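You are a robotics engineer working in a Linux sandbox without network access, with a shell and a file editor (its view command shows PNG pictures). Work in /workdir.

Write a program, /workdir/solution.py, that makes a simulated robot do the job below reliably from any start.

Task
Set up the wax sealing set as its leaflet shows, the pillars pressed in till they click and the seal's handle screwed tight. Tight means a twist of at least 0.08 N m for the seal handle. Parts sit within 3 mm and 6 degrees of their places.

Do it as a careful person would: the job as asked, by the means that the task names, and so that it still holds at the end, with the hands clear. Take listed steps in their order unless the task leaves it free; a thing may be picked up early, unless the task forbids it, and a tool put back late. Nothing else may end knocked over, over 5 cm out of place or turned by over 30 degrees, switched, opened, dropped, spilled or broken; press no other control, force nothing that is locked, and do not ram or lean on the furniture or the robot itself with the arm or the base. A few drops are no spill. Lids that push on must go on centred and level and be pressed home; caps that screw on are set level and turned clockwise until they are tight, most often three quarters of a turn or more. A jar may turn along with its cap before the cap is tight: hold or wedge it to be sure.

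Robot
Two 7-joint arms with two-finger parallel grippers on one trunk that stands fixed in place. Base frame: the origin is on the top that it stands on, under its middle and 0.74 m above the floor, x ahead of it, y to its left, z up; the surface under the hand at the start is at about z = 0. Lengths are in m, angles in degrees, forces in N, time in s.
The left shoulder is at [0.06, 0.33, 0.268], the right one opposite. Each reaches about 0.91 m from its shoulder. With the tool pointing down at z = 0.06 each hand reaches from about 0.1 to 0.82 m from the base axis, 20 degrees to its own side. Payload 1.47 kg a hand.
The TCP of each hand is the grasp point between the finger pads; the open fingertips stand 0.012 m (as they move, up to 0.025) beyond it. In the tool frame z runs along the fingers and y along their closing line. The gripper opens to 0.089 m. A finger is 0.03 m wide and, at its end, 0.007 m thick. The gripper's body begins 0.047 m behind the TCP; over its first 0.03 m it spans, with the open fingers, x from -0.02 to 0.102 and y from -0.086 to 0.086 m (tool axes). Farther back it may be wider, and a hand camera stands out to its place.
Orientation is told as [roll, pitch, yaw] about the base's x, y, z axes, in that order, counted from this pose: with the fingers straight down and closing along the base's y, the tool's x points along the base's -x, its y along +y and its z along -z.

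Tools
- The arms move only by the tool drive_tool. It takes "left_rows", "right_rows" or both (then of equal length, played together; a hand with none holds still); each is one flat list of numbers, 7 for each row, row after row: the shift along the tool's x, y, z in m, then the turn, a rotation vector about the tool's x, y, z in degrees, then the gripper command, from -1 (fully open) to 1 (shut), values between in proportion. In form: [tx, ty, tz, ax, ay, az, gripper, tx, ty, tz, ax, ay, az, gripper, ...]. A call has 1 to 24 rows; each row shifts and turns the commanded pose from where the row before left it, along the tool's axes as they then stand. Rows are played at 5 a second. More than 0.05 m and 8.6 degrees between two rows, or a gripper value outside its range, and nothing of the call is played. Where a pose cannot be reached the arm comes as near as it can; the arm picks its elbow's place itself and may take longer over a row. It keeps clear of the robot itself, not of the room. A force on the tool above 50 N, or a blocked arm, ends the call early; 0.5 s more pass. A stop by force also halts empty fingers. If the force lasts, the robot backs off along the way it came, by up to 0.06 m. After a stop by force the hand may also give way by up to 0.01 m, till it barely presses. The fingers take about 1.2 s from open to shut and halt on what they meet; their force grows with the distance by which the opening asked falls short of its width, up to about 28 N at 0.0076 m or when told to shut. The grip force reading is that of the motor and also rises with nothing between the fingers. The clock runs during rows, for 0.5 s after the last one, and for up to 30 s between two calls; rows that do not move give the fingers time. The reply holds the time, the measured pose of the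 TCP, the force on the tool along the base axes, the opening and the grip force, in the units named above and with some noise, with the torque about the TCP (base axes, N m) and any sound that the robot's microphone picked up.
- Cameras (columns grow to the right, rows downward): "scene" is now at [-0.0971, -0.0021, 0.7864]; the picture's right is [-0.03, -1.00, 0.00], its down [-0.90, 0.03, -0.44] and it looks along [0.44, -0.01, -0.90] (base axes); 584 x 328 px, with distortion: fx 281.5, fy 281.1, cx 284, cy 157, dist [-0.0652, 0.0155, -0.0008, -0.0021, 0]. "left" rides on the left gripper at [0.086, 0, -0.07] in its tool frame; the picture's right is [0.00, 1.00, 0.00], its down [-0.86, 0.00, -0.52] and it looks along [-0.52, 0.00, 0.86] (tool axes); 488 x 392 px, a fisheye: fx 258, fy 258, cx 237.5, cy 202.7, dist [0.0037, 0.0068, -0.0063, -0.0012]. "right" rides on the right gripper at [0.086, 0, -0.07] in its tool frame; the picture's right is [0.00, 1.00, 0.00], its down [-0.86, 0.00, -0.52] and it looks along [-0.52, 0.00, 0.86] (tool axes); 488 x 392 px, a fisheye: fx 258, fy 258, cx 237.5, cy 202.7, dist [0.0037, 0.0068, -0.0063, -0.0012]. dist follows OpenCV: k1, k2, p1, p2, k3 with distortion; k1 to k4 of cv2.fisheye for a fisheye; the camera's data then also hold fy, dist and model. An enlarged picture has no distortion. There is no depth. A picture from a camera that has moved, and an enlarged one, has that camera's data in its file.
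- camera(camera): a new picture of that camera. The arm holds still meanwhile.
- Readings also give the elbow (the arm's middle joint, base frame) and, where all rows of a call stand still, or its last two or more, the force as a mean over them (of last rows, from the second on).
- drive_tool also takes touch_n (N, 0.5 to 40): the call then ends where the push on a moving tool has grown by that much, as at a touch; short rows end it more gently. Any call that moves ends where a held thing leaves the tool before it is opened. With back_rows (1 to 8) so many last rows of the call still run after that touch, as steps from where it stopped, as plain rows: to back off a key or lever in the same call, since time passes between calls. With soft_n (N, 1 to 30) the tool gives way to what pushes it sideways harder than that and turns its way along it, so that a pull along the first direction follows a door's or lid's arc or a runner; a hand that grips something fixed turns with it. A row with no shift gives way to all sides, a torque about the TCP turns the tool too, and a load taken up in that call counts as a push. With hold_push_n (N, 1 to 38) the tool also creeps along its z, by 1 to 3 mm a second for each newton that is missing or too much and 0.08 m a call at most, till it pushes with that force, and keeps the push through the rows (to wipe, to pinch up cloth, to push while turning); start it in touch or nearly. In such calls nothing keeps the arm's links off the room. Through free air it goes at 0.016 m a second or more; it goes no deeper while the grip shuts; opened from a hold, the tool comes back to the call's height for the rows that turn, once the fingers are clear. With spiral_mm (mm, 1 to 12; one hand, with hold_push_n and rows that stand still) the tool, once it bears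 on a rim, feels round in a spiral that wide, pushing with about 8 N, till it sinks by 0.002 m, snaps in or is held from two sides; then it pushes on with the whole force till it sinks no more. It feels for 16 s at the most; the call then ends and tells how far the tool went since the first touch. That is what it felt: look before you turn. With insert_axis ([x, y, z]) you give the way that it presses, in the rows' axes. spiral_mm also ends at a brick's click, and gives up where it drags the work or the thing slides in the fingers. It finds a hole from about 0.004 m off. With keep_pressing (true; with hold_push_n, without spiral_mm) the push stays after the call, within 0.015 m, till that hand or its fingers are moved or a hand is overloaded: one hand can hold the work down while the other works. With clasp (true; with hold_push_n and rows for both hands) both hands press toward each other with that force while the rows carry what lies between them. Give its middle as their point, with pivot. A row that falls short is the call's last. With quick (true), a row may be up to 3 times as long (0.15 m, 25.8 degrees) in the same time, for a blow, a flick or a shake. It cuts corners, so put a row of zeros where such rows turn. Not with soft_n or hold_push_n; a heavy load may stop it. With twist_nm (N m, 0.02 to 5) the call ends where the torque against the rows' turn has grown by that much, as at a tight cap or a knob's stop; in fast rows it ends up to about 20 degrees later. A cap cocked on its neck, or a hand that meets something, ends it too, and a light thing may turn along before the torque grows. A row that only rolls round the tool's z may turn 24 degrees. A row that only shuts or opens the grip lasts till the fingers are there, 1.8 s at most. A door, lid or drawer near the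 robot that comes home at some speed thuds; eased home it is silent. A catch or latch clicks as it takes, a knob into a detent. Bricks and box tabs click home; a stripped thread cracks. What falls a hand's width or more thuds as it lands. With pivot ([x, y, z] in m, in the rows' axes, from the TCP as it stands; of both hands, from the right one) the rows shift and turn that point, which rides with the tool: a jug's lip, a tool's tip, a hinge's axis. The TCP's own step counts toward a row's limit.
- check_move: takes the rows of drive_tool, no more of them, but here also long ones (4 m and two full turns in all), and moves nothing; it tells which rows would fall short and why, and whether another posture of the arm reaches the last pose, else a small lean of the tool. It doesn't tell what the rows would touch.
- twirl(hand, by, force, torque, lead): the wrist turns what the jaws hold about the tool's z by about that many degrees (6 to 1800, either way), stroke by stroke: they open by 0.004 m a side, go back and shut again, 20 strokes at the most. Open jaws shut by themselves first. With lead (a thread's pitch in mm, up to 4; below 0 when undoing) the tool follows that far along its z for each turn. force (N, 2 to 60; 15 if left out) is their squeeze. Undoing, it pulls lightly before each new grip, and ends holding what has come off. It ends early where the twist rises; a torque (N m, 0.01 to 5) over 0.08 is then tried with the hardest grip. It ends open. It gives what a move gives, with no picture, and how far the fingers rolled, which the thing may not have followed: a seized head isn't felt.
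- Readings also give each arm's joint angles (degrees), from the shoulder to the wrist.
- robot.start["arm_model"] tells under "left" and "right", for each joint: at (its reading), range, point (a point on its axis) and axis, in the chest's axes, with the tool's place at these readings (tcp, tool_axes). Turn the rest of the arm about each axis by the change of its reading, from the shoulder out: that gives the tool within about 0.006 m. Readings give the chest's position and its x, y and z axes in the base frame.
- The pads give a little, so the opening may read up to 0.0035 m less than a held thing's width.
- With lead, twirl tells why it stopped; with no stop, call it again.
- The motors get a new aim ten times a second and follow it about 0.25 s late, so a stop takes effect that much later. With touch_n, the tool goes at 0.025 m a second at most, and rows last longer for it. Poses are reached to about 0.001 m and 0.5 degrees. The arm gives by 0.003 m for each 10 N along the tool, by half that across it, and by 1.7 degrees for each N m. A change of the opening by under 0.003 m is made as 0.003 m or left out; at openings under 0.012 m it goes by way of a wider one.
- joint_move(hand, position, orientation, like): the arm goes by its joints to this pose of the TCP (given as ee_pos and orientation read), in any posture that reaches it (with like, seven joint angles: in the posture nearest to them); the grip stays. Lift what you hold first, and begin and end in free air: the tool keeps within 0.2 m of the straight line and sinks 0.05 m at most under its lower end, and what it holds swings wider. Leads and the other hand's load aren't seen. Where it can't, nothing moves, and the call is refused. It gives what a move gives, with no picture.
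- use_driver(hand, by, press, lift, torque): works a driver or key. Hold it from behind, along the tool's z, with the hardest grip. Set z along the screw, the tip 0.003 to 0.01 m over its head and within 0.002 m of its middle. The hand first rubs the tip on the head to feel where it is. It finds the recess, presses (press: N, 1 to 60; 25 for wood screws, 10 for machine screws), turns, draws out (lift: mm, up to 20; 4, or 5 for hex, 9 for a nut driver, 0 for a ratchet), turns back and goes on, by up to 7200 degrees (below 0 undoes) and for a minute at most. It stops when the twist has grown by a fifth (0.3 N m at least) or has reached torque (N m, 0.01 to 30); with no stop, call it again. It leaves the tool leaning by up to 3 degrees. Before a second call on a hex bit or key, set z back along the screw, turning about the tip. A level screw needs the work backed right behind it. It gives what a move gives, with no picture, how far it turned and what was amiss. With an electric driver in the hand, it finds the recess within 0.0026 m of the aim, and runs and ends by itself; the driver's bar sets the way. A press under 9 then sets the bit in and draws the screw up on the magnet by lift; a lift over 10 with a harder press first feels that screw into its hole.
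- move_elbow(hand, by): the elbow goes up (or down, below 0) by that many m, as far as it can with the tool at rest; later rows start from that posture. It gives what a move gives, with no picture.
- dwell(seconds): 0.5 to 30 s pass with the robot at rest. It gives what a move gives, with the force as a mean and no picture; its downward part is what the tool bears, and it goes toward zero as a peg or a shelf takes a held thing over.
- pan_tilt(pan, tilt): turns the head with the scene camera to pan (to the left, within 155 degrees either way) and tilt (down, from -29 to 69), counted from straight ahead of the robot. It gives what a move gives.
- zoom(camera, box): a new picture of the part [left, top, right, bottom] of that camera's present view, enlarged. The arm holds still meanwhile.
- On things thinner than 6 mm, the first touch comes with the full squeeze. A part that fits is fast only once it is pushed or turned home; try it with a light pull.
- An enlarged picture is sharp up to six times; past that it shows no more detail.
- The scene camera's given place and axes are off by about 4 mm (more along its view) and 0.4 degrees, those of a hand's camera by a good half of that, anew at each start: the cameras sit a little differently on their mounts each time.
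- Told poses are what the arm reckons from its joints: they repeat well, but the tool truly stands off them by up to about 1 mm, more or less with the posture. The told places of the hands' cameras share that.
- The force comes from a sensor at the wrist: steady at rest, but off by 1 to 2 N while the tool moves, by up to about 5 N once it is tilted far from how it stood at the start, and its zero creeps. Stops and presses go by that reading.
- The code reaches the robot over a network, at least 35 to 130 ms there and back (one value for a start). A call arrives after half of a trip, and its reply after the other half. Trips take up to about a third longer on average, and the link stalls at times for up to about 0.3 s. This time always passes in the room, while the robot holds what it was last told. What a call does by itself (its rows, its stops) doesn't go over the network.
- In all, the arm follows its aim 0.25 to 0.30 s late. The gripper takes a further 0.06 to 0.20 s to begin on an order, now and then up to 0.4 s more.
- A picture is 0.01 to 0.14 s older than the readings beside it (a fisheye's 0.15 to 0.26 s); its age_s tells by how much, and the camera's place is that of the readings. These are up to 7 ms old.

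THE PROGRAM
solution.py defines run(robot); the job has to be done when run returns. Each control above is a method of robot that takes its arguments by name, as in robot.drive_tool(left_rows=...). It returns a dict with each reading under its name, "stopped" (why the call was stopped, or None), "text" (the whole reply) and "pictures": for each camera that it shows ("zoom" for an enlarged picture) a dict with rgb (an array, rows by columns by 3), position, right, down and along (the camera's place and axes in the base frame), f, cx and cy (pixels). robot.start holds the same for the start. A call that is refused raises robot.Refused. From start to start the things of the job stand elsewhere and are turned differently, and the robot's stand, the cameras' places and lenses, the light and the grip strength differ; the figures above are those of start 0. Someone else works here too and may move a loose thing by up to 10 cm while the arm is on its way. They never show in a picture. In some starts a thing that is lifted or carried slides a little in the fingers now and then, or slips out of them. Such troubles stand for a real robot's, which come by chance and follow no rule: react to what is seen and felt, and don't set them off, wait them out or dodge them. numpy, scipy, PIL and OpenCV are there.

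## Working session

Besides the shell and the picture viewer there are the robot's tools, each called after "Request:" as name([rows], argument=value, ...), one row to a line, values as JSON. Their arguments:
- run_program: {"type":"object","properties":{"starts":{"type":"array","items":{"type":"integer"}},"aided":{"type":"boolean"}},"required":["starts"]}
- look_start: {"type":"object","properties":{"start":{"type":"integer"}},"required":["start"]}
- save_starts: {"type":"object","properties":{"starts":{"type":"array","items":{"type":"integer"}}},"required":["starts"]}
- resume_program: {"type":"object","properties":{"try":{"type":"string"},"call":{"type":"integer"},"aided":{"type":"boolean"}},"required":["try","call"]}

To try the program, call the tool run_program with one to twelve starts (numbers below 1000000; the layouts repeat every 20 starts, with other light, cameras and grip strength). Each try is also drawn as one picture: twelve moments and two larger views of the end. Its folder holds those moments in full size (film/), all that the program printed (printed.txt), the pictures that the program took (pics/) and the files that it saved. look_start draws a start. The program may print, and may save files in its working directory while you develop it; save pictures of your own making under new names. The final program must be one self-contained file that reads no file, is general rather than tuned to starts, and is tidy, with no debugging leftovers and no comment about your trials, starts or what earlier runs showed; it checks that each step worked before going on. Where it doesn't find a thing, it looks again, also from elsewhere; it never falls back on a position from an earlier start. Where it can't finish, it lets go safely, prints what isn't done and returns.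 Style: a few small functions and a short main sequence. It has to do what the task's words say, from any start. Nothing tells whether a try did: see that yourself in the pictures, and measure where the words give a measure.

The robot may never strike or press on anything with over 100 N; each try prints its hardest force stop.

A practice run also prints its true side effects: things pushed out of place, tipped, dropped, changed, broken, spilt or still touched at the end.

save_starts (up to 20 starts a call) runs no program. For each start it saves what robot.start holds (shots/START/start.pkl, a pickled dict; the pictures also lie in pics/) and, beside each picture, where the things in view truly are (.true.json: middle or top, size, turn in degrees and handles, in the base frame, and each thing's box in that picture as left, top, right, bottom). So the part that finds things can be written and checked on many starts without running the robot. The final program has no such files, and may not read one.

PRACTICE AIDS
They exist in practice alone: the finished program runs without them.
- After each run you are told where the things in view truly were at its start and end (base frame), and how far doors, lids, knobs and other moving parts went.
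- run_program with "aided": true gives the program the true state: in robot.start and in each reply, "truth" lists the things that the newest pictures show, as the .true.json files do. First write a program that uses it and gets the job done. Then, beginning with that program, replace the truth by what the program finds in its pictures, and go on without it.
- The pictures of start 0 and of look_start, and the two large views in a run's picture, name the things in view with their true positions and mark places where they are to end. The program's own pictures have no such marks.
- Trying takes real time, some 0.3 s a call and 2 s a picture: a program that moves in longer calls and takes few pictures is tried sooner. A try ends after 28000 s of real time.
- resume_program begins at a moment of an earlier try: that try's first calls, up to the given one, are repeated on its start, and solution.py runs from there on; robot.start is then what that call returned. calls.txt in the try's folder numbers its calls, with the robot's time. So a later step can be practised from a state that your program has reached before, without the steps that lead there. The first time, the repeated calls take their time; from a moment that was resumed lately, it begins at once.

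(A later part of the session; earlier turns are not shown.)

```bash
cd /workdir && ls && wc -l src/*.py dev/*.py && cat src/a_geom.py src/b_arm.py
```

```text
dev
pics
runs
shots
solution.py
src
start0
    80 src/a_geom.py
   161 src/b_arm.py
   127 src/c_shapes.py
   162 src/d_vision.py
   153 src/e_rig.py
   227 src/f_parts.py
   123 src/g_job.py
   232 src/h_main.py
    75 dev/base.py
    13 dev/col.py
    35 dev/col2.py
    17 dev/col3.py
    28 dev/collect.py
    20 dev/collect2.py
    18 dev/drops.py
     9 dev/ed.py
    86 dev/help.py
    10 dev/last.py
    66 dev/m1.py
    21 dev/m2.py
    25 dev/m3.py
    14 dev/mont.py
     1 dev/none.py
    40 dev/off.py
     1 dev/p.py
    15 dev/rig0.py
    56 dev/shp.py
    32 dev/shp2.py
  1040 dev/sol_018.py
    15 dev/t1.py
    50 dev/t10.py
    21 dev/t11.py
    13 dev/t12.py
     9 dev/t13.py
    11 dev/t14.py
    28 dev/t15.py
    19 dev/t2.py
    25 dev/t3.py
    15 dev/t4.py
    16 dev/t5.py
    29 dev/t6.py
    11 dev/t7.py
    15 dev/t8.py
    13 dev/t9.py
    17 dev/viz.py
    36 dev/x.py
  3230 total
import re
from contextlib import suppress
from dataclasses import dataclass
from functools import cache
from itertools import chain, islice, product

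import cv2
import numpy as np
from scipy.spatial import ConvexHull
from scipy.spatial.transform import Rotation

X, Y, Z = np.eye(3)
DOWN = np.diag([-1.0, 1.0, -1.0])
RANDOM = np.random.default_rng(0)


class Trouble(Exception):
    """A step did not work out."""


# ---------------------------------------------------------------- geometry

def unit(v):
    return v / max(np.linalg.norm(v), 1e-12)


def spin(axis, degrees):
    return cv2.Rodrigues(unit(np.asarray(axis, float)) * np.radians(degrees))[0]


def pose(p=(0, 0, 0), R=np.eye(3)):
    T = np.eye(4)
    T[:3, :3], T[:3, 3] = R, p
    return T


def turn(axis, degrees):
    return pose(R=spin(axis, degrees))


def inverse(T):
    return pose(-T[:3, :3].T @ T[:3, 3], T[:3, :3].T)


def apply(T, points):
    return np.asarray(points) @ T[:3, :3].T + T[:3, 3]


def shifted(T, by):
    return pose(T[:3, 3] + by, T[:3, :3])


def rotvec(R):
    return Rotation.from_matrix(R).as_rotvec()


def angle(a, b):
    return np.degrees(np.arctan2(np.linalg.norm(np.cross(a, b)), a @ b))


def swing(a, b):
    """The least rotation that takes direction a to direction b."""
    return spin(np.cross(a, b) + 1e-12 * X, angle(a, b))


def upright(p, yaw):
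    """A tool pose with the fingers down; at yaw 0 its camera is on the robot's side."""
    return pose(p, spin(Z, yaw) @ DOWN)


def line(start, goal, step, roll_near=0.0):
    """Poses on the straight way to the goal; of the ways to roll there, the one nearest to roll_near."""
    lean = rotvec(swing(start[:3, 2], goal[:3, 2]))
    roll = np.degrees(rotvec(start[:3, :3].T @ cv2.Rodrigues(-lean)[0] @ goal[:3, :3])[2])
    roll += 360 * round((roll_near - roll) / 360)
    shift = goal[:3, 3] - start[:3, 3]
    n = int(max(np.linalg.norm(shift) / step, (abs(roll) + np.degrees(np.linalg.norm(lean))) / 8)) + 1
    return [pose(start[:3, 3] + s * shift, cv2.Rodrigues(s * lean)[0] @ start[:3, :3] @ spin(Z, s * roll))
            for s in np.arange(1, n + 1) / n]


# ---------------------------------------------------------------- arms

ELBOW_OUT = 0.385
OPEN = 0.089


class Arm:
    """One arm: its kinematics, and moves that keep the elbow up and in."""

    def __init__(self, rig, side):
        self.rig, self.side, self.grip = rig, side, -1.0
        self.sign = 1 if side == "left" else -1
        start = rig.robot.start
        model = start["arm_model"][side]
        chest = pose(start["chest position"], np.transpose(start["chest axes"]))
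        self.q0, self.limits = np.array(model["at"]), np.array(model["range"])
        self.points = apply(chest, model["point"])
        self.axes = np.array([unit(chest[:3, :3] @ a) for a in model["axis"]])
        self.tool0 = chest @ pose(model["tcp"], Rotation.from_matrix(np.transpose(model["tool_axes"])).as_matrix())
        self.load = None          # the part in the fingers, and its pose in the tool's frame
        self.source = None        # the tool's pose when it took that part
        self.span = 0.0           # the part's width between the fingers

    def read(self, name):
        return np.array(self.rig.last[f"{self.side}_{name}"], float)

    @property
    def tool(self):
        R = Rotation.from_euler("xyz", self.read("orientation"), degrees=True).as_matrix()
        return pose(self.read("ee_pos"), R @ DOWN)

    @property
    def shape(self):
        return hand_shape(round(1000 * float(self.read("grip_width"))))

    def forward(self, q):
        """Tool pose, and a point and the axis of each joint."""
        R, t, points, axes = np.eye(3), np.zeros(3), [], []
        for point, axis, change in zip(self.points, self.axes, np.radians(q - self.q0)):
            points.append(R @ point + t)
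            axes.append(R @ axis)
            R = R @ cv2.Rodrigues(axis * change)[0]
            t = points[-1] - R @ point
        return pose(t, R) @ self.tool0, np.array(points), np.array(axes)

    def follow(self, q, goal, rounds, free=np.ones(7)):
        """The least motion of the free joints to the goal, as the controller does it, and what is left over."""
        for _ in range(rounds):
            T, points, axes = self.forward(q)
            error = np.r_[goal[:3, 3] - T[:3, 3], cv2.Rodrigues(goal[:3, :3] @ T[:3, :3].T)[0].ravel()]
            if np.linalg.norm(error) < 3e-4:
                break
            J = np.vstack([np.cross(axes, T[:3, 3] - points).T, axes.T]) * free
            step = J.T @ np.linalg.solve(J @ J.T + 1e-5 * np.eye(6), error)
            q = q + np.degrees(step / max(1.0, np.abs(step).max() / 0.4))
        return q, np.linalg.norm(error)

    def slack(self, q):
        """Degrees left to the nearest joint limit; an elbow that stands out to the side counts alike."""
        elbow = self.forward(q)[1][3]
        return min((q - self.limits[:, 0]).min(), (self.limits[:, 1] - q).min(),
                   500 * (ELBOW_OUT - self.sign * elbow[1]))

    def strain(self, point):
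        """How far a point lies from the ring in which the arm works best."""
        return abs(np.hypot(*(point - self.points[0])[:2]) - 0.42)

    def posture(self, goal):
        """Joint angles for a tool pose, or None where it is out of reach."""
        wrist = goal[:3, 3] - 0.2 * goal[:3, 2] - self.points[1]
        q = np.array([np.degrees(np.arctan2(wrist[1], wrist[0])) * self.axes[0, 2], -10, 0, 125, 0, 60, 0.0])
        now = self.forward(q)[0][:3, :3]
        left = (swing(now[:, 2], goal[:3, 2]) @ now).T @ goal[:3, :3]
        q[6] = np.degrees(np.arctan2(left[1, 0], left[0, 0])) * (self.axes[6] @ self.tool0[:3, 2])
        for q[2] in (0, 15, 30, 45):
            q, error = self.follow(q, goal, 14, np.arange(7) != 2)
            if error > 1e-3 or self.sign * self.forward(q)[1][3, 1] < ELBOW_OUT - 0.03:
                break
        q[6] = (q[6] + 180) % 360 - 180
        return q if error < 1e-3 and self.slack(q) > 2 else None

    def play(self, path, **options):
        """Drives through the poses, one row each."""
        rows, last = [], self.tool
        for T in path:
            step = inverse(last) @ T
            rows += [*step[:3, 3], *np.degrees(rotvec(step[:3, :3])), self.grip]
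            last = T
        return self.rig.call("drive_tool", **{f"{self.side}_rows": [float(v) for v in rows]}, **options)

    def rest(self, rows=1, **options):
        return self.play([self.tool] * rows, **options)

    def drive(self, path):
        """Drives through the poses unhindered, and comes to rest."""
        for i in range(0, len(path), 22):
            if self.play(path[i:i + 22] + 2 * path[i:i + 22][-1:])["stopped"]:
                raise Trouble(f"the {self.side} hand was stopped: {self.rig.last['stopped']}")

    def slide(self, goal, step=0.03, within=0.001):
        """A straight move that has to get there."""
        for _ in range(2):
            if np.linalg.norm(self.tool[:3, 3] - goal[:3, 3]) > within or angle(self.tool[:3, 0], goal[:3, 0]) > 1:
                self.drive(line(self.tool, goal, step))
        if np.linalg.norm(self.tool[:3, 3] - goal[:3, 3]) > 0.003 or angle(self.tool[:3, 2], goal[:3, 2]) > 3:
            raise Trouble(f"the {self.side} hand fell short of {goal[:3, 3].round(3)}")

    def creep(self, goal, force, step=0.001):
        """A slow, straight move that ends at a touch; tells whether it did."""
        path = line(self.tool, goal, step)
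        for i in range(0, len(path), 24):
            if self.play(path[i:i + 24], touch_n=force)["stopped"]:
                return True
        return False

    def route(self, start, goal):
        """The straight way to a reachable goal, with the wrist turning the way that its range allows."""
        roll = (self.posture(goal)[6] - self.read("joint angles")[6]) * (self.axes[6] @ self.tool0[:3, 2])
        return line(start, goal, 0.035, roll)

    def rearrange(self, goal, clear):
        """Goes by the joints into the preferred posture, as high above the goal as the swing needs to be clear."""
        for lift in np.outer((0, 0.02, 0.04, 0.07, 0.1, 0.15), Z):
            start, end = self.follow(self.read("joint angles"), shifted(self.tool, lift), 10)[0], self.posture(shifted(goal, lift))
            if end is not None and all(clear(self.forward(q)[0]) for q in np.linspace(start, end, 16)):
                self.slide(shifted(self.tool, lift), within=0.003)
                angles = Rotation.from_matrix(goal[:3, :3] @ DOWN).as_euler("xyz", degrees=True)
                self.rig.call("joint_move", hand=self.side, position=(goal[:3, 3] + lift).tolist(),
                              orientation=angles.tolist(), like=end.tolist())
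                return
        raise Trouble(f"the {self.side} arm has no room to change its posture")

    def sweep(self, goal, clear):
        """A long move in free air: straight as far as the joints allow it, else by the joints."""
        for _ in range(8):
            q, path, good = self.read("joint angles"), self.route(self.tool, goal), 0
            for T in path:
                q, best = self.follow(q, T, 3)[0], self.posture(T)
                if self.slack(q) < 1 or best is not None and (abs(q[2] - best[2]) > 28 or self.slack(q) < min(8, self.slack(best) - 3)):
                    break
                good += 1
            self.drive(path[:good])
            if good == len(path):
                break
            self.rearrange(next(T for T in path[good:] if self.posture(T) is not None), clear)
        self.slide(goal, within=0.003)

    def jaws(self, width):
        """Sets the opening; 0 squeezes."""
        if self.grip != 1 - 2 * width / OPEN:
            self.grip = 1 - 2 * width / OPEN
            self.rest()

    def holds(self):
        return self.span - 0.004 < self.read("grip_width") < self.span + 0.002

    def withdraw(self, opening):
        self.jaws(opening)
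        self.slide(self.tool @ pose(-0.035 * Z), step=0.01, within=0.003)
```

```bash
cd /workdir && cat src/c_shapes.py src/d_vision.py
```

```text
# ---------------------------------------------------------------- shapes (given in mm, kept in m)

# Bounds on redness log(R/G), on log(R/G) + log(B/G), and on log brightness over the picture's median.
COLOURS = {"brass": ((-0.08, -2, -2), (0.6, -0.38, 2)), "red": ((0.36, 0.15, -2), (0.85, 0.75, -0.1)),
           "wax": ((0.4, 0.45, -2), (2, 2, 2)), "walnut": ((0.12, -0.07, -2), (0.4, 0.2, -0.1)),
           "slate": ((-0.12, -0.1, -1.4), (0.08, 0.12, -0.2)), "white": ((-0.04, -0.13, 0.04), (0.11, 0.1, 2)),
           "green": ((-0.14, -0.35, -0.7), (0.04, -0.04, 0.5)), "pale": ((-0.06, -0.13, -0.35), (0.08, 0.15, 2))}


def box(xs, ys, zs):
    return np.array(list(product(xs, ys, zs))) / 1000


def lathe(*profile, at=(0, 0), sides=32):
    """Points of a convex body turned about z from (radius, height) pairs."""
    turns = np.arange(sides) * 2 * np.pi / sides
    return np.array([(at[0] + r * np.cos(t), at[1] + r * np.sin(t), z) for r, z in profile for t in turns]) / 1000


def creases(points, spacing):
    """Samples along the edges of a convex body: place, step along the edge, and the normals on both sides."""
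    hull, samples = ConvexHull(points), []
    normals = hull.equations[:, :3]
    for i, (triangle, others) in enumerate(zip(hull.simplices, hull.neighbors)):
        for k, j in enumerate(others):
            if j > i and normals[i] @ normals[j] < 0.9999:
                a, b = points[np.delete(triangle, k)]
                n = max(1, round(np.linalg.norm(b - a) / spacing))
                samples += [(a + (b - a) * (s + 0.5) / n, (b - a) / n, normals[i], normals[j]) for s in range(n)]
    return np.array(samples)


class Shape:
    """A thing made of convex pieces, some of a known colour, with the mouths of holes on its top."""

    def __init__(self, pieces, mouths=(), spacing=0.001):
        self.pieces, self.corners = pieces, np.vstack([points for _, points in pieces])
        self.middle = (self.corners.min(0) + self.corners.max(0)) / 2
        self.radius = np.linalg.norm(self.corners - self.middle, axis=1).max()
        planes = [np.unique(ConvexHull(points).equations.round(7), axis=0) for _, points in pieces]
        self.planes, self.starts = np.vstack(planes), np.cumsum([0] + [len(p) for p in planes[:-1]])
        samples = [creases(points, spacing) for _, points in pieces]
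        inside, around, inset = [], [], max(0.0015, 0.03 * self.radius)
        for (colour, points), edges in zip(pieces, samples):
            for p, _, left, right in RANDOM.choice(edges, 32 if colour else 0):
                centre, half, out = points.mean(0), np.ptp(points, axis=0) / 2, unit(left + right)
                inside.append((*centre + (p - centre) * np.maximum(0.6, 1 - inset / half), list(COLOURS).index(colour)))
                if self.distance((p + 4 * inset * out)[None])[0] > 1.5 * inset:
                    around.append((*p + 4 * inset * out, inside[-1][3], *out))
        self.inside, self.around = np.array(inside), np.array(around)
        for mouth in mouths:
            edge = creases(np.vstack([mouth, mouth.mean(0) - Z]), spacing)
            samples.append([(p, step, Z, 0 * Z) for p, step, _, _ in edge if abs(step[2]) < 1e-9])
        self.points, self.tangents, self.left, self.right = np.transpose(np.concatenate(samples), (1, 0, 2))
        self.sharp = (self.left * self.right).sum(1) < 0.5

    def distance(self, points):
        """At least how far each point lies outside the shape."""
        heights = points @ self.planes[:, :3].T + self.planes[:, 3]
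        return np.maximum.reduceat(heights, self.starts, axis=1).min(1)

    def hides(self, points, eye, margin):
        """Which of the points lie behind the shape, grown by the margin."""
        near = points @ self.planes[:, :3].T + self.planes[:, 3] - margin
        far = self.planes[:, :3] @ eye + self.planes[:, 3] - margin
        crossing = near / (near - far + 1e-12)
        enter = np.maximum.reduceat(np.where(near > 0, np.where(far > 0, 2, crossing), 0), self.starts, axis=1)
        leave = np.minimum.reduceat(np.where((near <= 0) & (far > 0), crossing, 1), self.starts, axis=1)
        return (enter < leave).any(1)

    def outline(self, eye):
        """Points and tangents of the edges that an eye sees."""
        sight = eye - self.points
        left, right = (self.left * sight).sum(1) > 0, (self.right * sight).sum(1) > 0
        seen = np.flatnonzero((left != right) | (left & self.sharp))
        seen = seen[~self.hides(self.points[seen], eye, -1e-4)]
        return self.points[seen], self.tangents[seen]


WELL, POCKET = np.array([-34, 0]), np.array([58, 0])
HOLES = [np.array([x, y]) for x in (-32, 32) for y in (-19, 19)]
SHEET = np.vstack([box((-210, 210), (0, 2), (0,)), box((-210, 210), (143, 145), (265,))])

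SLATE = Shape([("slate", box((-88, 88), (-45, 45), (0, 20)))],
              [lathe((19.7, 20), at=WELL), box(POCKET[0] + np.array([-12.5, 12.5]), (-12.5, 12.5), (20,))]
              + [lathe((3.6, 20), at=WELL + hole) for hole in HOLES], spacing=0.003)
TEA_LIGHT = Shape([(None, lathe((19, 0), (19, 15.7))), ("white", lathe((18, 14), (18, 15)))])
PILLAR = Shape([("brass", lathe((6, 7), (6, 55))), (None, lathe((2.6, 0), (3.4, 0.9), (3.4, 61.1), (2.6, 62)))])
PLATE = Shape([("walnut", box((-42, 42), (-28, 28), (0, 8)))],
              [lathe((15.2, 8))] + [lathe((4, 8), at=hole) for hole in HOLES], spacing=0.002)
SPOON = Shape([(None, lathe((8, 0), (13, 11))), ("brass", lathe((18.5, 11), (18.5, 12.5))),
               ("wax", lathe((13.5, 12), (13.5, 12.7))), ("brass", box((17, 50), (-2.8, 2.8), (11.2, 13))),
               ("walnut", lathe((3.7, 48), (6.1, 54.5), (6.1, 94), (3.7, 97.5), at=(-13, 0)) @ spin(Y, -90))])
DIE = Shape([("brass", box((-12, 12), (-12, 12), (0, 13.5))), (None, lathe((2.5, 13.5), (2.5, 22), (1.5, 23)))])
HANDLE = Shape([("brass", lathe((7.5, 0), (7.5, 12))), ("red", lathe((7.5, 12), (6, 22))),
                ("red", lathe((6, 22), (12.2, 41), (12.5, 58.5), (6.3, 66)))])

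BOARD = Shape([("green", box((-310, 310), (-120, 120), (0, 8)))], spacing=0.005)
HOLDERS = Shape([(None, box((-291, -114), (45, 75), (8, 24))), (None, box((135, 195), (35, 85), (8, 24))),
                 (None, box((-268, -200), (-61, -19), (8, 15.5))),
                 (None, lathe((2.5, 8), (2.5, 17), at=(240, -40), sides=8))], spacing=0.003)
LEAFLET = Shape([("pale", SHEET), (None, np.vstack([SHEET, box((-210, 210), (193,), (0,))]))], spacing=0.008)
TABLE = Shape([(None, box((-1500, 1500), (-1500, 1500), (-500, 0))), (None, box((-130, 20), (-45, 45), (0, 700)))], spacing=1)
TRUNK = Shape([("white", lathe(*profile, at=(60, y), sides=12)) for y in (-330, 330)
               for profile in (((62, 0), (62, 22)), ((45, 0), (70, 200), (70, 340)))], spacing=1)


def tip_reach(width):
    """How far the fingertips stand beyond the TCP at this opening."""
    return np.sqrt(0.055 ** 2 - (width / 2 - 0.009) ** 2) - 0.0299


@cache
def hand_shape(width_mm):
    """The hand in its tool frame, and a cloud of points all over it and its camera."""
    w, tip = width_mm / 2, 1000 * tip_reach(width_mm / 1000)
    blocks = [((-22, 22), (-50, 50), (-80, -46)), ((-56, 38), (-50, 56), (-190, -80)), ((-45, 45), (-45, 45), (-290, -190))]
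    for s in (-1, 1):
        blocks += [((-15.5, 15.5), (s * w, s * (w + 7)), (tip - 40, tip)), ((-8, 8), (s * w, s * (w + 43)), (-80, tip - 55)),
                   ((-8, 8), (s * (w + 7), s * (w + 14)), (tip - 40, tip - 8)),
                   ((-17, 17), (s * (w + 1), s * (w + 20)), (-46, tip - 38))]
    shape = Shape([("slate", box(*block)) for block in blocks], spacing=1)
    shape.cloud = np.vstack([box(*[np.linspace(a, b, int(abs(b - a) / (5 - min(block[2]) / 10)) + 2) for a, b in block])
                             for block in blocks + [((70, 102), (-16, 16), (-95, -58))]])
    return shape


# ---------------------------------------------------------------- seeing

FREE = (0.02, 0.02, 0.02, 60, 60, 60)
LEVEL = (0.02, 0.02, 0.0003, 0.05, 0.05, 30)
FIXED = (1e-6,) * 6
MOUNT = (0.003, 0.003, 0.003, 0.4, 0.4, 0.4)


def hidden(points, eye, screens):
    """Which of the points an eye can't see for the screens, a list of shapes with their poses."""
    covered, sight = np.zeros(len(points), bool), points.mean(0) - eye
    for shape, T in screens:
        way = apply(T, shape.middle) - eye
        miss = np.linalg.norm(way - sight * np.clip(way @ sight / (sight @ sight), 0, 1))
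        if miss < shape.radius + np.linalg.norm(np.ptp(points, axis=0)):
            covered |= shape.hides(apply(inverse(T), points), apply(inverse(T), eye), 0.0012)
    return covered


def camera_pose(picture):
    axes = np.column_stack([picture[name] for name in ("right", "down", "along")])
    return pose(picture["position"], Rotation.from_matrix(axes).as_matrix())


class View:
    """An enlarged picture, with the pose of its camera and the things that may stand in the way."""

    def __init__(self, picture, mount, tint, screens):
        self.told, self.screens = camera_pose(picture), screens
        self.camera = self.told @ mount
        self.f, self.centre = picture["f"], np.array([picture["cx"], picture["cy"]])
        self.rgb = cv2.GaussianBlur((picture["rgb"] / tint).astype(np.float32), (0, 0), 0.8)
        self.size = np.array(self.rgb.shape[1::-1])
        light = np.log(self.rgb + 4)
        red, green, blue = light.transpose(2, 0, 1)
        traits = np.dstack([red - green, red + blue - 2 * green, light.mean(2) - np.median(light.mean(2))])
        self.colours = np.array([np.clip(0.5 + np.minimum(traits - low, high - traits) / (0.05, 0.06, 0.15), 0, 1).min(2)
                                 for low, high in COLOURS.values()], np.float32)
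        self.colours[:, [0, -1]] = self.colours[:, :, [0, -1]] = 0
        for shape, T in screens:
            self.discount(shape, T)

    def discount(self, shape, T):
        """Blanks the colours that a known thing accounts for; a pale one may bear print of any colour."""
        for colour, points in shape.pieces:
            points = apply(T, points)
            points = points[(points - self.camera[:3, 3]) @ self.camera[:3, 2] > 0.02]
            for name, found in zip(COLOURS, self.colours):
                if len(points) and colour in (name, "pale"):
                    cv2.fillConvexPoly(found, cv2.convexHull(self.pixels(points).astype(np.int32)), 0)

    def pixels(self, points):
        local = (points - self.camera[:3, 3]) @ self.camera[:3, :3]
        return self.f * local[..., :2] / local[..., 2:] + self.centre

    def sample(self, pixels):
        return cv2.remap(self.rgb, pixels.astype(np.float32), None, cv2.INTER_LINEAR, borderValue=(np.nan,) * 3)

    def likeness(self, shape, turns, middles):
        """For many poses of the shape at once, how well its colours show within its outline and end there."""
        def lookup(probes):
            pixels = self.pixels(middles[:, None] + (probes[:, :3] - shape.middle) @ turns.transpose(0, 2, 1))
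            x, y = np.clip(pixels + 0.5, 0, self.size - 1).astype(int).transpose(2, 0, 1)
            return self.colours[probes[:, 3].astype(int), y, x]
        sight = np.einsum("nij,ni->nj", turns, middles - self.camera[:3, 3])
        edge_on = (1 - (sight @ shape.around[:, 4:].T) ** 2 / (sight ** 2).sum(1, keepdims=True)) ** 3
        return np.maximum(0, lookup(shape.inside).mean(1) - (lookup(shape.around) * edge_on).sum(1) / edge_on.sum(1))

    def guesses(self, shape, rests, count=4000):
        """Random poses like one of the rests, each of which puts one of the shape's colours on a pixel that has it."""
        probes, rests, rays = RANDOM.choice(shape.inside, count), RANDOM.choice(rests, count), np.ones((count, 3))
        turns = Rotation.from_rotvec(RANDOM.uniform(0, 2 * np.pi, (count, 1)) * Z).as_matrix() @ rests[:, :3, :3]
        heights = (rests[:, 2, :3] * probes[:, :3]).sum(1) + rests[:, 2, 3]
        for kind in np.unique(probes[:, 3]):
            pixels = np.vstack([np.argwhere(self.colours[int(kind)] > 0.5)[:, ::-1], self.centre])
            rays[probes[:, 3] == kind, :2] = (RANDOM.choice(pixels, (probes[:, 3] == kind).sum()) - self.centre) / self.f
        eye, rays = self.camera[:3, 3], rays @ self.camera[:3, :3].T
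        hits = eye + rays * ((heights - eye[2]) / rays[:, 2])[:, None]
        return turns, hits - np.einsum("nij,nj->ni", turns, probes[:, :3] - shape.middle)

    def edges(self, shape, T, reach):
        """For the shape's visible edge points: the way across the edge, how far that way (m)
        the picture has an edge within the reach, how clear that is, and the point's share of the outline."""
        eye = self.camera[:3, 3]
        points, tangents = shape.outline(apply(inverse(T), eye))
        points, tangents = apply(T, points), tangents @ T[:3, :3].T
        pixels, across = self.pixels(points), np.cross(points - eye, tangents)
        length = np.linalg.norm(across, axis=1)
        seen = ((pixels > 4) & (pixels < self.size - 5)).all(1) & (length > 0) & ~hidden(points, eye, self.screens)
        if not seen.any():
            return np.zeros((0, 3)), np.zeros((0, 3)), *np.zeros((3, 0))
        points, pixels, across = points[seen], pixels[seen], across[seen] / length[seen, None]
        normal = across @ self.camera[:3, :2]
        gain = self.f / np.abs((points - eye) @ self.camera[:3, 2]) / np.linalg.norm(normal, axis=1)
        normal /= np.linalg.norm(normal, axis=1, keepdims=True)
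        stride = max(1.0, reach * gain.mean() / 14)
        n = int(reach * gain.mean() / stride) + 3
        steps = np.arange(-n, n + 1) * stride
        scan, side = pixels[:, None] + steps[:, None] * normal[:, None], 1.5 * stride * normal[:, None, ::-1] * [1, -1]
        profile = sum(self.sample(scan + k * side) for k in (-1, 0, 1)) / 3
        slope = np.nan_to_num(np.linalg.norm(profile[:, 2:] - profile[:, :-2], axis=2))
        before, here, after = slope[:, :-2], slope[:, 1:-1], slope[:, 2:]
        contrast = here / (np.nan_to_num(profile[:, 2:-2].mean(2)) + 40)
        peak = (here >= before) & (here > after)
        clear = peak * contrast ** 2 / (contrast ** 2 + 0.1 ** 2)
        between = peak * (after - before) / (2 * np.abs(2 * here - before - after) + 1e-6)
        offset = (steps[2:-2] + stride * between) / gain[:, None]
        best = np.arange(len(points)), np.argmax(clear * np.exp(-(offset / reach) ** 2), axis=1)
        return points, across, offset[best], clear[best], length[seen] / max(length[seen].sum(), 0.4 * length.sum())


def fit(shape, views, T, doubt=FREE, reach=0.004, axes=np.eye(3), mount_doubt=()):
    """Moves a shape until its edges lie on those of the views. doubt (m, degrees, about the axes) ties it to where
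    it began; with mount_doubt the views' camera mount is fitted too. Gives the pose and the part of its edges seen."""
    sigma = (np.reshape(doubt + mount_doubt, (-1, 6)) * ([1] * 3 + [np.pi / 180] * 3)).ravel()
    moved = np.zeros(len(sigma))
    fine = max(0.0005, *(np.linalg.norm(T[:3, 3] - view.camera[:3, 3]) / view.f for view in views))
    for span in np.maximum(fine, np.geomspace(reach, 0.8 * fine, 8)):
        middle, rows, gaps, weights = apply(T, shape.middle), [], [], []
        for view in views:
            points, across, offset, clear, share = view.edges(shape, T, span)
            eye, R = view.camera[:3, 3], view.camera[:3, :3]
            rows.append(np.hstack([across @ axes, np.cross(points - middle, across) @ axes,
                                   -across @ R, -np.cross(points - eye, across) @ R])[:, :len(sigma)])
            gaps.append(offset)
            weights.append(40 * clear * share)
        J, gaps, weights, step = np.vstack(rows), np.concatenate(gaps), np.concatenate(weights), moved * 0
        for scale in span * np.array([1, 0.6, 0.4, 0.3]):
            JW = J.T * weights / (1 + ((gaps - J @ step) / scale) ** 2) ** 2 / scale ** 2
            step = np.linalg.solve(JW @ J + np.diag(sigma ** -2), JW @ gaps - moved / sigma ** 2)
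        moved += step
        R = cv2.Rodrigues(axes @ step[3:6])[0]
        T = pose(middle + axes @ step[:3] - R @ middle, R) @ T
        for view in views if mount_doubt else ():
            view.camera = view.camera @ pose(step[6:9], cv2.Rodrigues(step[9:])[0])
    found = [view.edges(shape, T, 2 * fine)[2:] for view in views]
    return T, np.mean([share @ (clear * np.exp(-(offset / fine) ** 2)) for offset, clear, share in found])


def best_fit(shape, views, starts, wobble=0, tries=0, penalty=lambda T: 0, **options):
    """The best of the fits begun at the starts, and at poses strewn around them by wobble (m, degrees)."""
    results = [fit(shape, views, T, **options) for T in starts]
    for i in range(tries):
        T, noise = starts[i % len(starts)], wobble * RANDOM.normal(size=6)
        middle, R = apply(T, shape.middle), cv2.Rodrigues(np.radians(noise[3:]))[0]
        results.append(fit(shape, views, pose(middle + noise[:3] - R @ middle, R) @ T, **options))
    return max(((T, score - penalty(T)) for T, score in results), key=lambda result: result[1])


def search(shape, views, rests, allowed, wobble):
    """The allowed pose at which the shape's colours fit the views best, and how well they do in the best view."""
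    turns, middles = (np.concatenate(item) for item in zip(*[view.guesses(shape, rests) for view in views]))
    for scale in (1.5, 1, 1, 0.7, 0.5, 0.3, 0):
        merit = np.array([view.likeness(shape, turns, middles) for view in views]) * allowed(turns, middles)
        best = np.argsort(-(merit ** 3).sum(0))[:int(1 + 80 * scale)]
        parents = np.tile(best, 16)
        noise = scale * wobble * RANDOM.normal(size=(len(parents), 6)) * (np.arange(len(parents)) >= len(best))[:, None]
        turns = Rotation.from_rotvec(noise[:, 3:], degrees=True).as_matrix() @ turns[parents]
        middles = middles[parents] + noise[:, :3]
    return pose(middles[0] - turns[0] @ shape.middle, turns[0]), merit[:, best[0]].max()
```

```bash
cd /workdir && cat src/e_rig.py src/f_parts.py
```

```text
# ---------------------------------------------------------------- the robot in its room

LENS = pose((0.086, 0, -0.07), np.column_stack([Y, unit(np.array([-0.854, 0, -0.52])), unit(np.array([-0.52, 0, 0.854]))]))


def around(point, radius):
    return point + np.vstack([lathe((1000 * radius, 0), sides=8), np.outer([-0.5, 0.5], radius * Z)])


class Rig:
    """The robot, and what it knows of the things around it."""

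    def __init__(self, robot):
        self.robot, self.last = robot, robot.start
        self.arms = [Arm(self, "left"), Arm(self, "right")]
        self.head = camera_pose(robot.start["pictures"]["scene"])
        self.mounts = {name: np.eye(4) for name in ("scene", "left", "right")}
        self.tints = {name: np.ones(3) for name in self.mounts}
        self.things = {"table": (TABLE, pose()), "trunk": (TRUNK, pose())}
        self.placed = []          # the parts that are done
        self.fast = False         # whether the part in work has clicked in or is screwed tight
        self.doubted = False      # whether the slate seems to have moved
        self.aim = None           # the arm that moved last, and where to
        self.shunned = []         # such aims as ended in trouble

    def call(self, name, **options):
        try:
            reply = getattr(self.robot, name)(**options)
        except self.robot.Refused as refusal:
            raise Trouble(f"{name} was refused: {refusal}") from refusal
        if "left_ee_pos" in reply:
            self.last = reply
        for sound in re.findall(r"snap|click|pop", "".join(re.findall(r"^heard: .*", reply["text"], re.M))):
            self.fast = sound != "pop"
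        return reply

    def place_of(self, name):
        return self.things[name][1]

    def other(self, arm):
        return self.arms[arm is self.arms[0]]

    def clearance(self, points, skip=(), least=0.06):
        """How far the points keep from all known things, if that is less than the given distance."""
        for name, (shape, T) in self.things.items():
            if name not in skip:
                local = apply(inverse(T), points)
                near = local[((local > shape.corners.min(0) - least) & (local < shape.corners.max(0) + least)).all(1)]
                least = min(least, shape.distance(near).min()) if len(near) else least
        return least

    def reaches(self, arm, T):
        """Whether the arm gets to this pose with ease, its hand and wrist well off both shoulders."""
        hand = apply(T, np.vstack([-0.22 * Z, hand_shape(50).cloud[::7]]))
        own, other = (np.hypot(*(hand - each.points[0]).T[:2]) for each in (arm, self.other(arm)))
        if hand[0, 0] < 0.17 or own[0] < 0.21 or other[0] < 0.2 or own.min() < 0.085 or other.min() < 0.12:
            return False
        if any(arm is who and np.abs((T - bad)[:2] * (1, 1, 1, 5)).max() < 0.3 for who, bad in self.shunned):
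            return False
        q = arm.posture(T)
        return q is not None and arm.slack(q) > 5 and abs(q[6]) < 155

    def travel(self, arm, goal):
        """Up, across and down to the goal, no higher than the things on the way ask for."""
        cloud, start, self.aim = arm.shape.cloud, arm.tool, (arm, goal)
        if arm.load:
            cloud = np.vstack([cloud, apply(arm.load[1], arm.load[0].shape.points[::5])])

        def clear(T, margin=0.008):
            return apply(T, cloud)[:, 2].min() > margin + 0.03 and self.clearance(apply(T, cloud), (), 0.015) > margin

        for height in np.arange(min(start[2, 3], goal[2, 3]), 0.5, 0.015):
            up, over = (shifted(T, max(0, height - T[2, 3]) * Z) for T in (start, goal))
            if arm.posture(over) is not None and all(clear(T, 0.013) for T in [up] + arm.route(up, over)):
                break
        else:
            raise Trouble(f"no free way for the {arm.side} hand to {goal[:3, 3].round(3)}")
        arm.slide(up, within=0.003)
        arm.sweep(over, clear)
        arm.slide(goal)

    def park(self, arm):
        home = upright((0.42, 0.38 * arm.sign, 0.40), 180)
        if np.linalg.norm(arm.tool[:3, 3] - home[:3, 3]) > 0.02:
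            self.travel(arm, home)
        if not arm.load:
            arm.jaws(OPEN)

    def screens(self, subject):
        """What may hide a thing from a camera."""
        things = {name: thing for name, thing in self.things.items() if name not in ("table", "board")}
        things.update({arm.load[0].name: (arm.load[0].shape, arm.tool @ arm.load[1]) for arm in self.arms if arm.load})
        return [thing for name, thing in things.items() if name != subject]

    def hands(self):
        return [(arm.shape, arm.tool) for arm in self.arms]

    def picture(self, camera, points, subject=None):
        """An enlarged picture that holds the points."""
        lens = self.robot.start["pictures"][camera]
        local = apply(inverse(self.head if camera == "scene" else self.arms[camera == "right"].tool @ LENS), points)
        off = np.linalg.norm(local[:, :2], axis=1, keepdims=True) + 1e-9
        spread = off / local[:, 2:] if camera == "scene" else np.arctan2(off, local[:, 2:])
        size = np.array(lens["rgb"].shape[1::-1])
        pixels = np.clip(lens["f"] * local[:, :2] / off * spread + [lens["cx"], lens["cy"]], 0, size)
        middle, half = (pixels.max(0) + pixels.min(0)) / 2, np.maximum(np.ptp(pixels, axis=0) / 2, 36)
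        corners = np.clip(np.r_[middle - half, middle + half], 0, np.tile(size, 2))
        picture = self.call("zoom", camera=camera, box=[int(v) for v in corners])["pictures"]["zoom"]
        return View(picture, self.mounts[camera], self.tints[camera], self.screens(subject) + self.hands())

    def viewpoint(self, arms, target, radius, subject, earlier):
        """A handy place from which a hand's camera sees the target, from a side unlike the earlier ones."""
        options, steps, hand, screens = [], (0, -0.06, 0.06, -0.12, 0.12), hand_shape(89), self.screens(subject)
        for (rank, arm), yaw in product(enumerate(arms), range(0, 360, 30)):
            R = upright(target, yaw)[:3, :3]
            effort = 0.6 * rank + 0.1 * np.linalg.norm(rotvec(arm.tool[:3, :3].T @ R))
            options += [(effort + 4 * np.hypot(x, y) + 6 * z, pose(target + (x, y, 0.09 + 0.6 * radius + z), R), arm)
                        for x, y, z in product(steps + (0.18,), steps, (0, 0.05, 0.1))]
        options.sort(key=lambda option: option[0])
        for (unseen, apart), (_, T, arm) in product(((0, 30), (0.3, 30), (1, 30), (1, 12)), options):
            eye, along = (T @ LENS)[:3, 3], (T @ LENS)[:3, 2]
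            if (angle(target - eye, along) < 28 and angle(target - eye, -Z) < 42
                    and all(angle(target - eye, target - view.camera[:3, 3]) > apart for view in earlier)
                    and not hidden(around(target, 0.7 * radius), eye, [(hand, T)]).any()
                    and hidden(around(target + 0.005 * Z, 0.1 * radius), eye, screens).mean() <= unseen
                    and self.clearance(apply(T, hand.cloud)) > 0.02 and self.reaches(arm, T)):
                return arm, T
        raise Trouble(f"no place to look at {target.round(3)} from")

    def look(self, arms, target, radius, subject, count, earlier=()):
        """So many more views of a spot, from several sides, by the first of the arms that can."""
        views = list(earlier)
        for _ in range(count):
            arm, T = self.viewpoint(arms, target, radius, subject, views[-2:])
            self.park(self.other(arm))
            self.travel(arm, T)
            arm.jaws(OPEN)
            views.append(self.picture(arm.side, around(target, radius), subject))
            arms = sorted(arms, key=lambda each: each is not arm)
        return views

    def by_ease(self, point):
        """The arms, first the one to which the point is handier; one that is out already goes before."""
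        return sorted(self.arms, key=lambda arm: arm.strain(point) + 0.05 * (arm.tool[2, 3] > 0.38))

    def survey(self):
        """Views of the whole top: two from the head, and one from each parked hand of what its shoulder hides."""
        for arm in self.arms:
            self.park(arm)
        return ([self.picture("scene", box((70, 480), ys, (10,))) for ys in ((-480, 20), (-60, 460))]
                + [self.picture(arm.side, box((100, 480), (140 * arm.sign, 580 * arm.sign), (10,))) for arm in self.arms])


# ---------------------------------------------------------------- the parts

@dataclass(eq=False)
class Part:
    """A part of the set; lengths in m, angles in degrees."""
    name: str
    shape: Shape
    rests: list                   # how it may lie about
    step: int                     # the least turn about its z that leaves it the same; 15 for round ones
    seat: np.ndarray = None       # its place on the slate
    entry: float = 0.0            # how far above the seat it begins to go in
    pinches: list = None          # points to grip and its width there, the best first
    lean: int = 15                # how far the tool may lean when it is put in
    tilts: tuple = (0,)           # at which it may be set down on the way


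def seat(at, z, yaw=0):
    return pose(np.r_[at, z] / 1000, spin(Z, yaw))


def lying(z, tilt):
    return pose(z * Z / 1000, spin(Y, tilt))


def pinch(z, width, x=0):
    return np.array([x, 0, z]) / 1000, width / 1000


FOOT = Part("slate foot", SLATE, [lying(8, 0)], 360)
CANDLE = Part("tea light", TEA_LIGHT, [lying(8, 0)], 15, seat(WELL, 15), 0.005, [pinch(12, 38)])
PILLARS = [Part(f"pillar {i + 1}", PILLAR, [lying(15, 0), lying(14, 90)], 15, seat(WELL + hole, 14), 0.006,
                [pinch(z, 12) for z in (44, 31, 18, 51, 11)], lean=45, tilts=(90,)) for i, hole in enumerate(HOLES)]
STOVE = Part("stove plate", PLATE, [lying(16, 0), lying(8, 0)], 180, seat(WELL, 68.2), 0.007, [pinch(4, 56)], lean=38)
LADLE = Part("spoon", SPOON, [lying(8, 4), lying(13, 0)], 360, seat(WELL, 65.8, 180), 0.011,
             [pinch(13, 12, x=72), pinch(13, 12, x=58), pinch(11.7, 37), pinch(13, 12, x=88)], lean=45, tilts=(4,))
SEAL = Part("die", DIE, [lying(8, 0), lying(20, 90)], 90, seat(POCKET, 16), 0.004, [pinch(9.5, 24)], tilts=(0, 40))
KNOB = Part("handle", HANDLE, [lying(8, 0), lying(15.5, 83)], 15, seat(POCKET, 34), 0.005,
            [pinch(50, 24.5)], lean=2, tilts=(0, 83))
PARTS = [CANDLE, *PILLARS, STOVE, LADLE, SEAL, KNOB]
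END_FOR_END = pose(0.062 * Z, spin(X, 180))
THREAD, PITCH = 0.004, 0.001      # the handle is screwed down this far below its seat


def tidied(part, T):
    """The same pose, turned about the part's own axis so that its y is as level as its symmetry allows."""
    if angle(T[:3, 2], Z) < 0.5:
        return T
    turns = range(0, 360, 1 if part.step == 15 else part.step)
    return min((T @ turn(Z, a) for a in turns), key=lambda same: same[2, 0])


def off_seat(rig, part):
    """The part's pose, told from its seat."""
    return inverse(rig.place_of(FOOT.name) @ part.seat) @ rig.place_of(part.name)


def seated(rig, part):
    error = off_seat(rig, part)
    twist = (np.degrees(np.arctan2(error[1, 0], error[0, 0])) + part.step / 2) % part.step - part.step / 2
    return (np.hypot(*error[:2, 3]) < 0.0025 and -0.003 - THREAD * (part is KNOB) < error[2, 3] < 0.0022
            and angle(error[:3, 2], Z) < 4.5 and (part.step == 15 or abs(twist) < 5))


def remember(rig, part, T):
    """Notes a part's pose; the slate takes along what stands on it."""
    rig.things[part.name] = part.shape, tidied(part, T)
    for rider in rig.placed if part is FOOT else ():
        rig.things[rider.name] = rider.shape, T @ rider.seat


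def ways_to_lie(part):
    """The part's rests on the board, mostly, and on the bare top and on the slate."""
    return [shifted(rest, z * Z) for rest in part.rests for z in (0, 0, -0.008, 0.02 * (part is not FOOT))]


# ---------------------------------------------------------------- finding things

def find_furniture(rig, view):
    """The board by its colour, and the leaflet by its outline along the board's far side; roughly, from the head."""
    def facing(turns, middles):
        return (turns[:, 0, 1] > 0.96) & (middles[:, 0] < 0.8)
    wobble = np.array([0.012, 0.012, 0, 0, 0, 2])
    starts = [search(BOARD, [view], [pose()], facing, wobble)[0] for _ in range(4)]
    board, score = best_fit(BOARD, [view], starts, 2 * wobble, 40, doubt=LEVEL, reach=0.02)
    note('board', round(score, 2))
    if score < 0.25:
        raise Trouble("the board is not in sight")
    starts = [board @ pose(at) for at in box(range(-250, 251, 25), range(110, 270, 25), (0,))]
    leaflet = best_fit(LEAFLET, [view], starts, doubt=LEVEL, reach=0.02)[0]
    rig.things.update(board=(BOARD, board), holders=(HOLDERS, board), leaflet=(LEAFLET, leaflet))


def balance(rig, camera, view):
    """Takes a camera's colour cast out, by the board's green."""
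    spots = apply(rig.place_of("board"), box(range(-300, 301, 10), range(-110, 111, 10), (8,)))
    light = np.log(view.sample(view.pixels(spots)[None])[0] + 4)
    light = light[np.isfinite(light).all(1)]
    if len(light) > 50:
        rig.tints[camera] = rig.tints[camera] * np.exp(np.median(light - light[:, 1:2], 0) - (-0.04, 0, -0.12))


def spot(rig, part, views, least=0.6):
    """Notes where the views show the part, roughly; tells whether they do."""
    def allowed(turns, middles):
        x, y, z = apply(inverse(rig.place_of("board")), middles).T
        return (abs(x) < 0.5) & (abs(y) < 0.3) & (middles[:, 0] > 0.03) & (z > 0) & (z < 0.11)
    reach = 0.001 + 0.04 * part.shape.radius
    T, merit = search(part.shape, views, ways_to_lie(part), allowed, np.array([reach, reach, 0.002, 1, 1, 10]))
    if merit >= least:
        rig.things[part.name] = part.shape, T
        for view in views:
            view.discount(part.shape, T)
    return merit >= least


def views_from_elsewhere(rig):
    """Close views of the board and the top around it, a stretch at a time."""
    for x in (0, -0.17, 0.17, -0.33, 0.33):
        target = apply(rig.place_of("board"), (x, 0, 0.01))
        yield rig.look(rig.by_ease(target), target, 0.2, None, 2)


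def sought(rig, part):
    """Each time round, notes another place where the part may be."""
    if part.name in rig.things:
        yield
    for views in chain(map(Rig.survey, [rig] * 2), views_from_elsewhere(rig)):
        if spot(rig, part, views, 0.45):
            yield


def close_fit(rig, part, views, T):
    """The part's exact pose near T, and the part of its edges that the views bear out."""
    shape = part.shape

    def near(turns, middles):
        return np.linalg.norm(middles - apply(T, shape.middle), axis=1) < 0.02 + shape.radius / 2

    def sunk(T):
        corners = apply(inverse(rig.place_of("board")) @ T, shape.corners)
        return 100 * max(0, (0.008 * (np.abs(corners[:, :2]) < (0.305, 0.115)).all(1) - corners[:, 2]).max() - 0.004)

    tumbled = [pose((height - (shape.corners @ R[2]).min()) * Z, R) for height in (0, 0.008, 0.028)
               for R in Rotation.random(100, RANDOM).as_matrix()]
    found = [search(shape, views, rests, near, np.array([0.002, 0.002, 0.003, 8, 8, 10]))
             for rests in ([pose(T[2, 3] * Z, T[:3, :3])], ways_to_lie(part), ways_to_lie(part), tumbled, tumbled)]
    starts = [T] + [start for start, _ in found]
    if part is FOOT:
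        starts += [start @ turn(Z, 180) for start in starts]
    wobble = np.array([0.001] * 3 + [0.2 / shape.radius] * 3)
    T = best_fit(shape, views, starts, wobble, 24, sunk)[0]
    T, score = best_fit(shape, views, [T], wobble / 2, 8, sunk)
    up = np.sign(T[2, 2]) * T[:3, 2]
    if angle(up, Z) < 8:
        middle, R = apply(T, shape.middle), swing(up, Z) @ T[:3, :3]
        level = fit(shape, views, pose(middle - R @ shape.middle, R), FREE[:3] + LEVEL[3:], 0.0015)
        note('level', round(angle(up, Z), 1), round(score, 2), round(level[1], 2))
        T, score = level if angle(up, Z) < 2.5 or level[1] > score - 0.06 else (T, score)
    return T, score * (max(merit for _, merit in found) > 0.3)


def locate(rig, part):
    """Measures the part's pose from close by, looks from more sides in doubt, and searches where it is gone.
    A pillar's ends look alike: its foot is taken to be the end nearer to where that last was."""
    foot = rig.things.get(part.name, (None, pose(-Z)))[1][:3, 3]
    for _ in sought(rig, part):
        (shape, T), views = rig.things[part.name], []
        for least in (0.55, 0.42):
            middle = apply(T, shape.middle)
            views = rig.look(rig.by_ease(middle), middle, shape.radius + 0.02, part.name, 2, views)
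            T, score = close_fit(rig, part, views, T)
            note('fit', part.name, mm(T), round(angle(T[:3, 2], Z), 1), round(score, 2))
            if score > least and np.linalg.norm(apply(T, shape.middle) - middle) < 0.018:
                ways = [T] + [T @ END_FOR_END] * (part in PILLARS)
                return remember(rig, part, min(ways, key=lambda way: np.linalg.norm(way[:3, 3] - foot)))
            if score < 0.2:
                break
        del rig.things[part.name]
    raise Trouble(f"the {part.name} is nowhere to be seen")


def calibrate(rig, arm):
    """Finds how a hand's camera really sits, from three views of the slate."""
    for _ in sought(rig, FOOT):
        views = rig.look([arm], apply(rig.place_of(FOOT.name), 0.02 * Z), 0.115, FOOT.name, 3)
        balance(rig, arm.side, views[0])
        del rig.things[FOOT.name]
        if not spot(rig, FOOT, views):
            continue
        T, results = rig.place_of(FOOT.name), []
        for yaw in np.arctan2(T[1, 0], T[0, 0]) * 180 / np.pi + np.array([0, 180, 2, 182, -2, 178]):
            for view in views:
                view.camera = view.told
            start = pose((*T[:2, 3], 0.008), spin(Z, yaw))
            results.append((*fit(SLATE, views, start, LEVEL, 0.008, mount_doubt=MOUNT), inverse(views[0].told) @ views[0].camera))
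        T, score, mount = max(results, key=lambda result: result[1])
        if score > 0.55:
            rig.things[FOOT.name], rig.mounts[arm.side] = (SLATE, T), mount
            return
        del rig.things[FOOT.name]
    raise Trouble("the slate foot is nowhere to be seen")


def get_bearings(rig):
    """Finds the board, the leaflet and the slate, calibrates the cameras, and notes where the parts lie."""
    for arm in rig.arms:
        rig.park(arm)
    rig.call("pan_tilt", pan=0, tilt=65)
    rig.head = camera_pose(rig.call("camera", camera="scene")["pictures"]["scene"])
    wide = rig.picture("scene", box((100, 680), (-500, 450), (0, 150)))
    find_furniture(rig, wide)
    balance(rig, "scene", wide)
    for arm in rig.arms:
        calibrate(rig, arm)
    views = rig.survey()
    board = fit(BOARD, views[2:], rig.place_of("board"), LEVEL, 0.014)[0]
    rig.things.update(board=(BOARD, board), holders=(HOLDERS, board))
    fit(BOARD, views[:2], board, FIXED, 0.014, mount_doubt=MOUNT)
    rig.mounts["scene"] = inverse(views[0].told) @ views[0].camera
    wide.camera = wide.told @ rig.mounts["scene"]
    rig.things["leaflet"] = LEAFLET, fit(LEAFLET, [wide] + views[2:], rig.place_of("leaflet"), LEVEL, 0.02)[0]
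    for part in (STOVE, CANDLE, LADLE, KNOB, SEAL, *PILLARS):
        spot(rig, part, views)
    note('bearings', {k: (*mm(v[1]).round().astype(int).tolist(), round(np.degrees(np.arctan2(v[1][1, 0], v[1][0, 0])))) for k, v in rig.things.items()})
    return True
```

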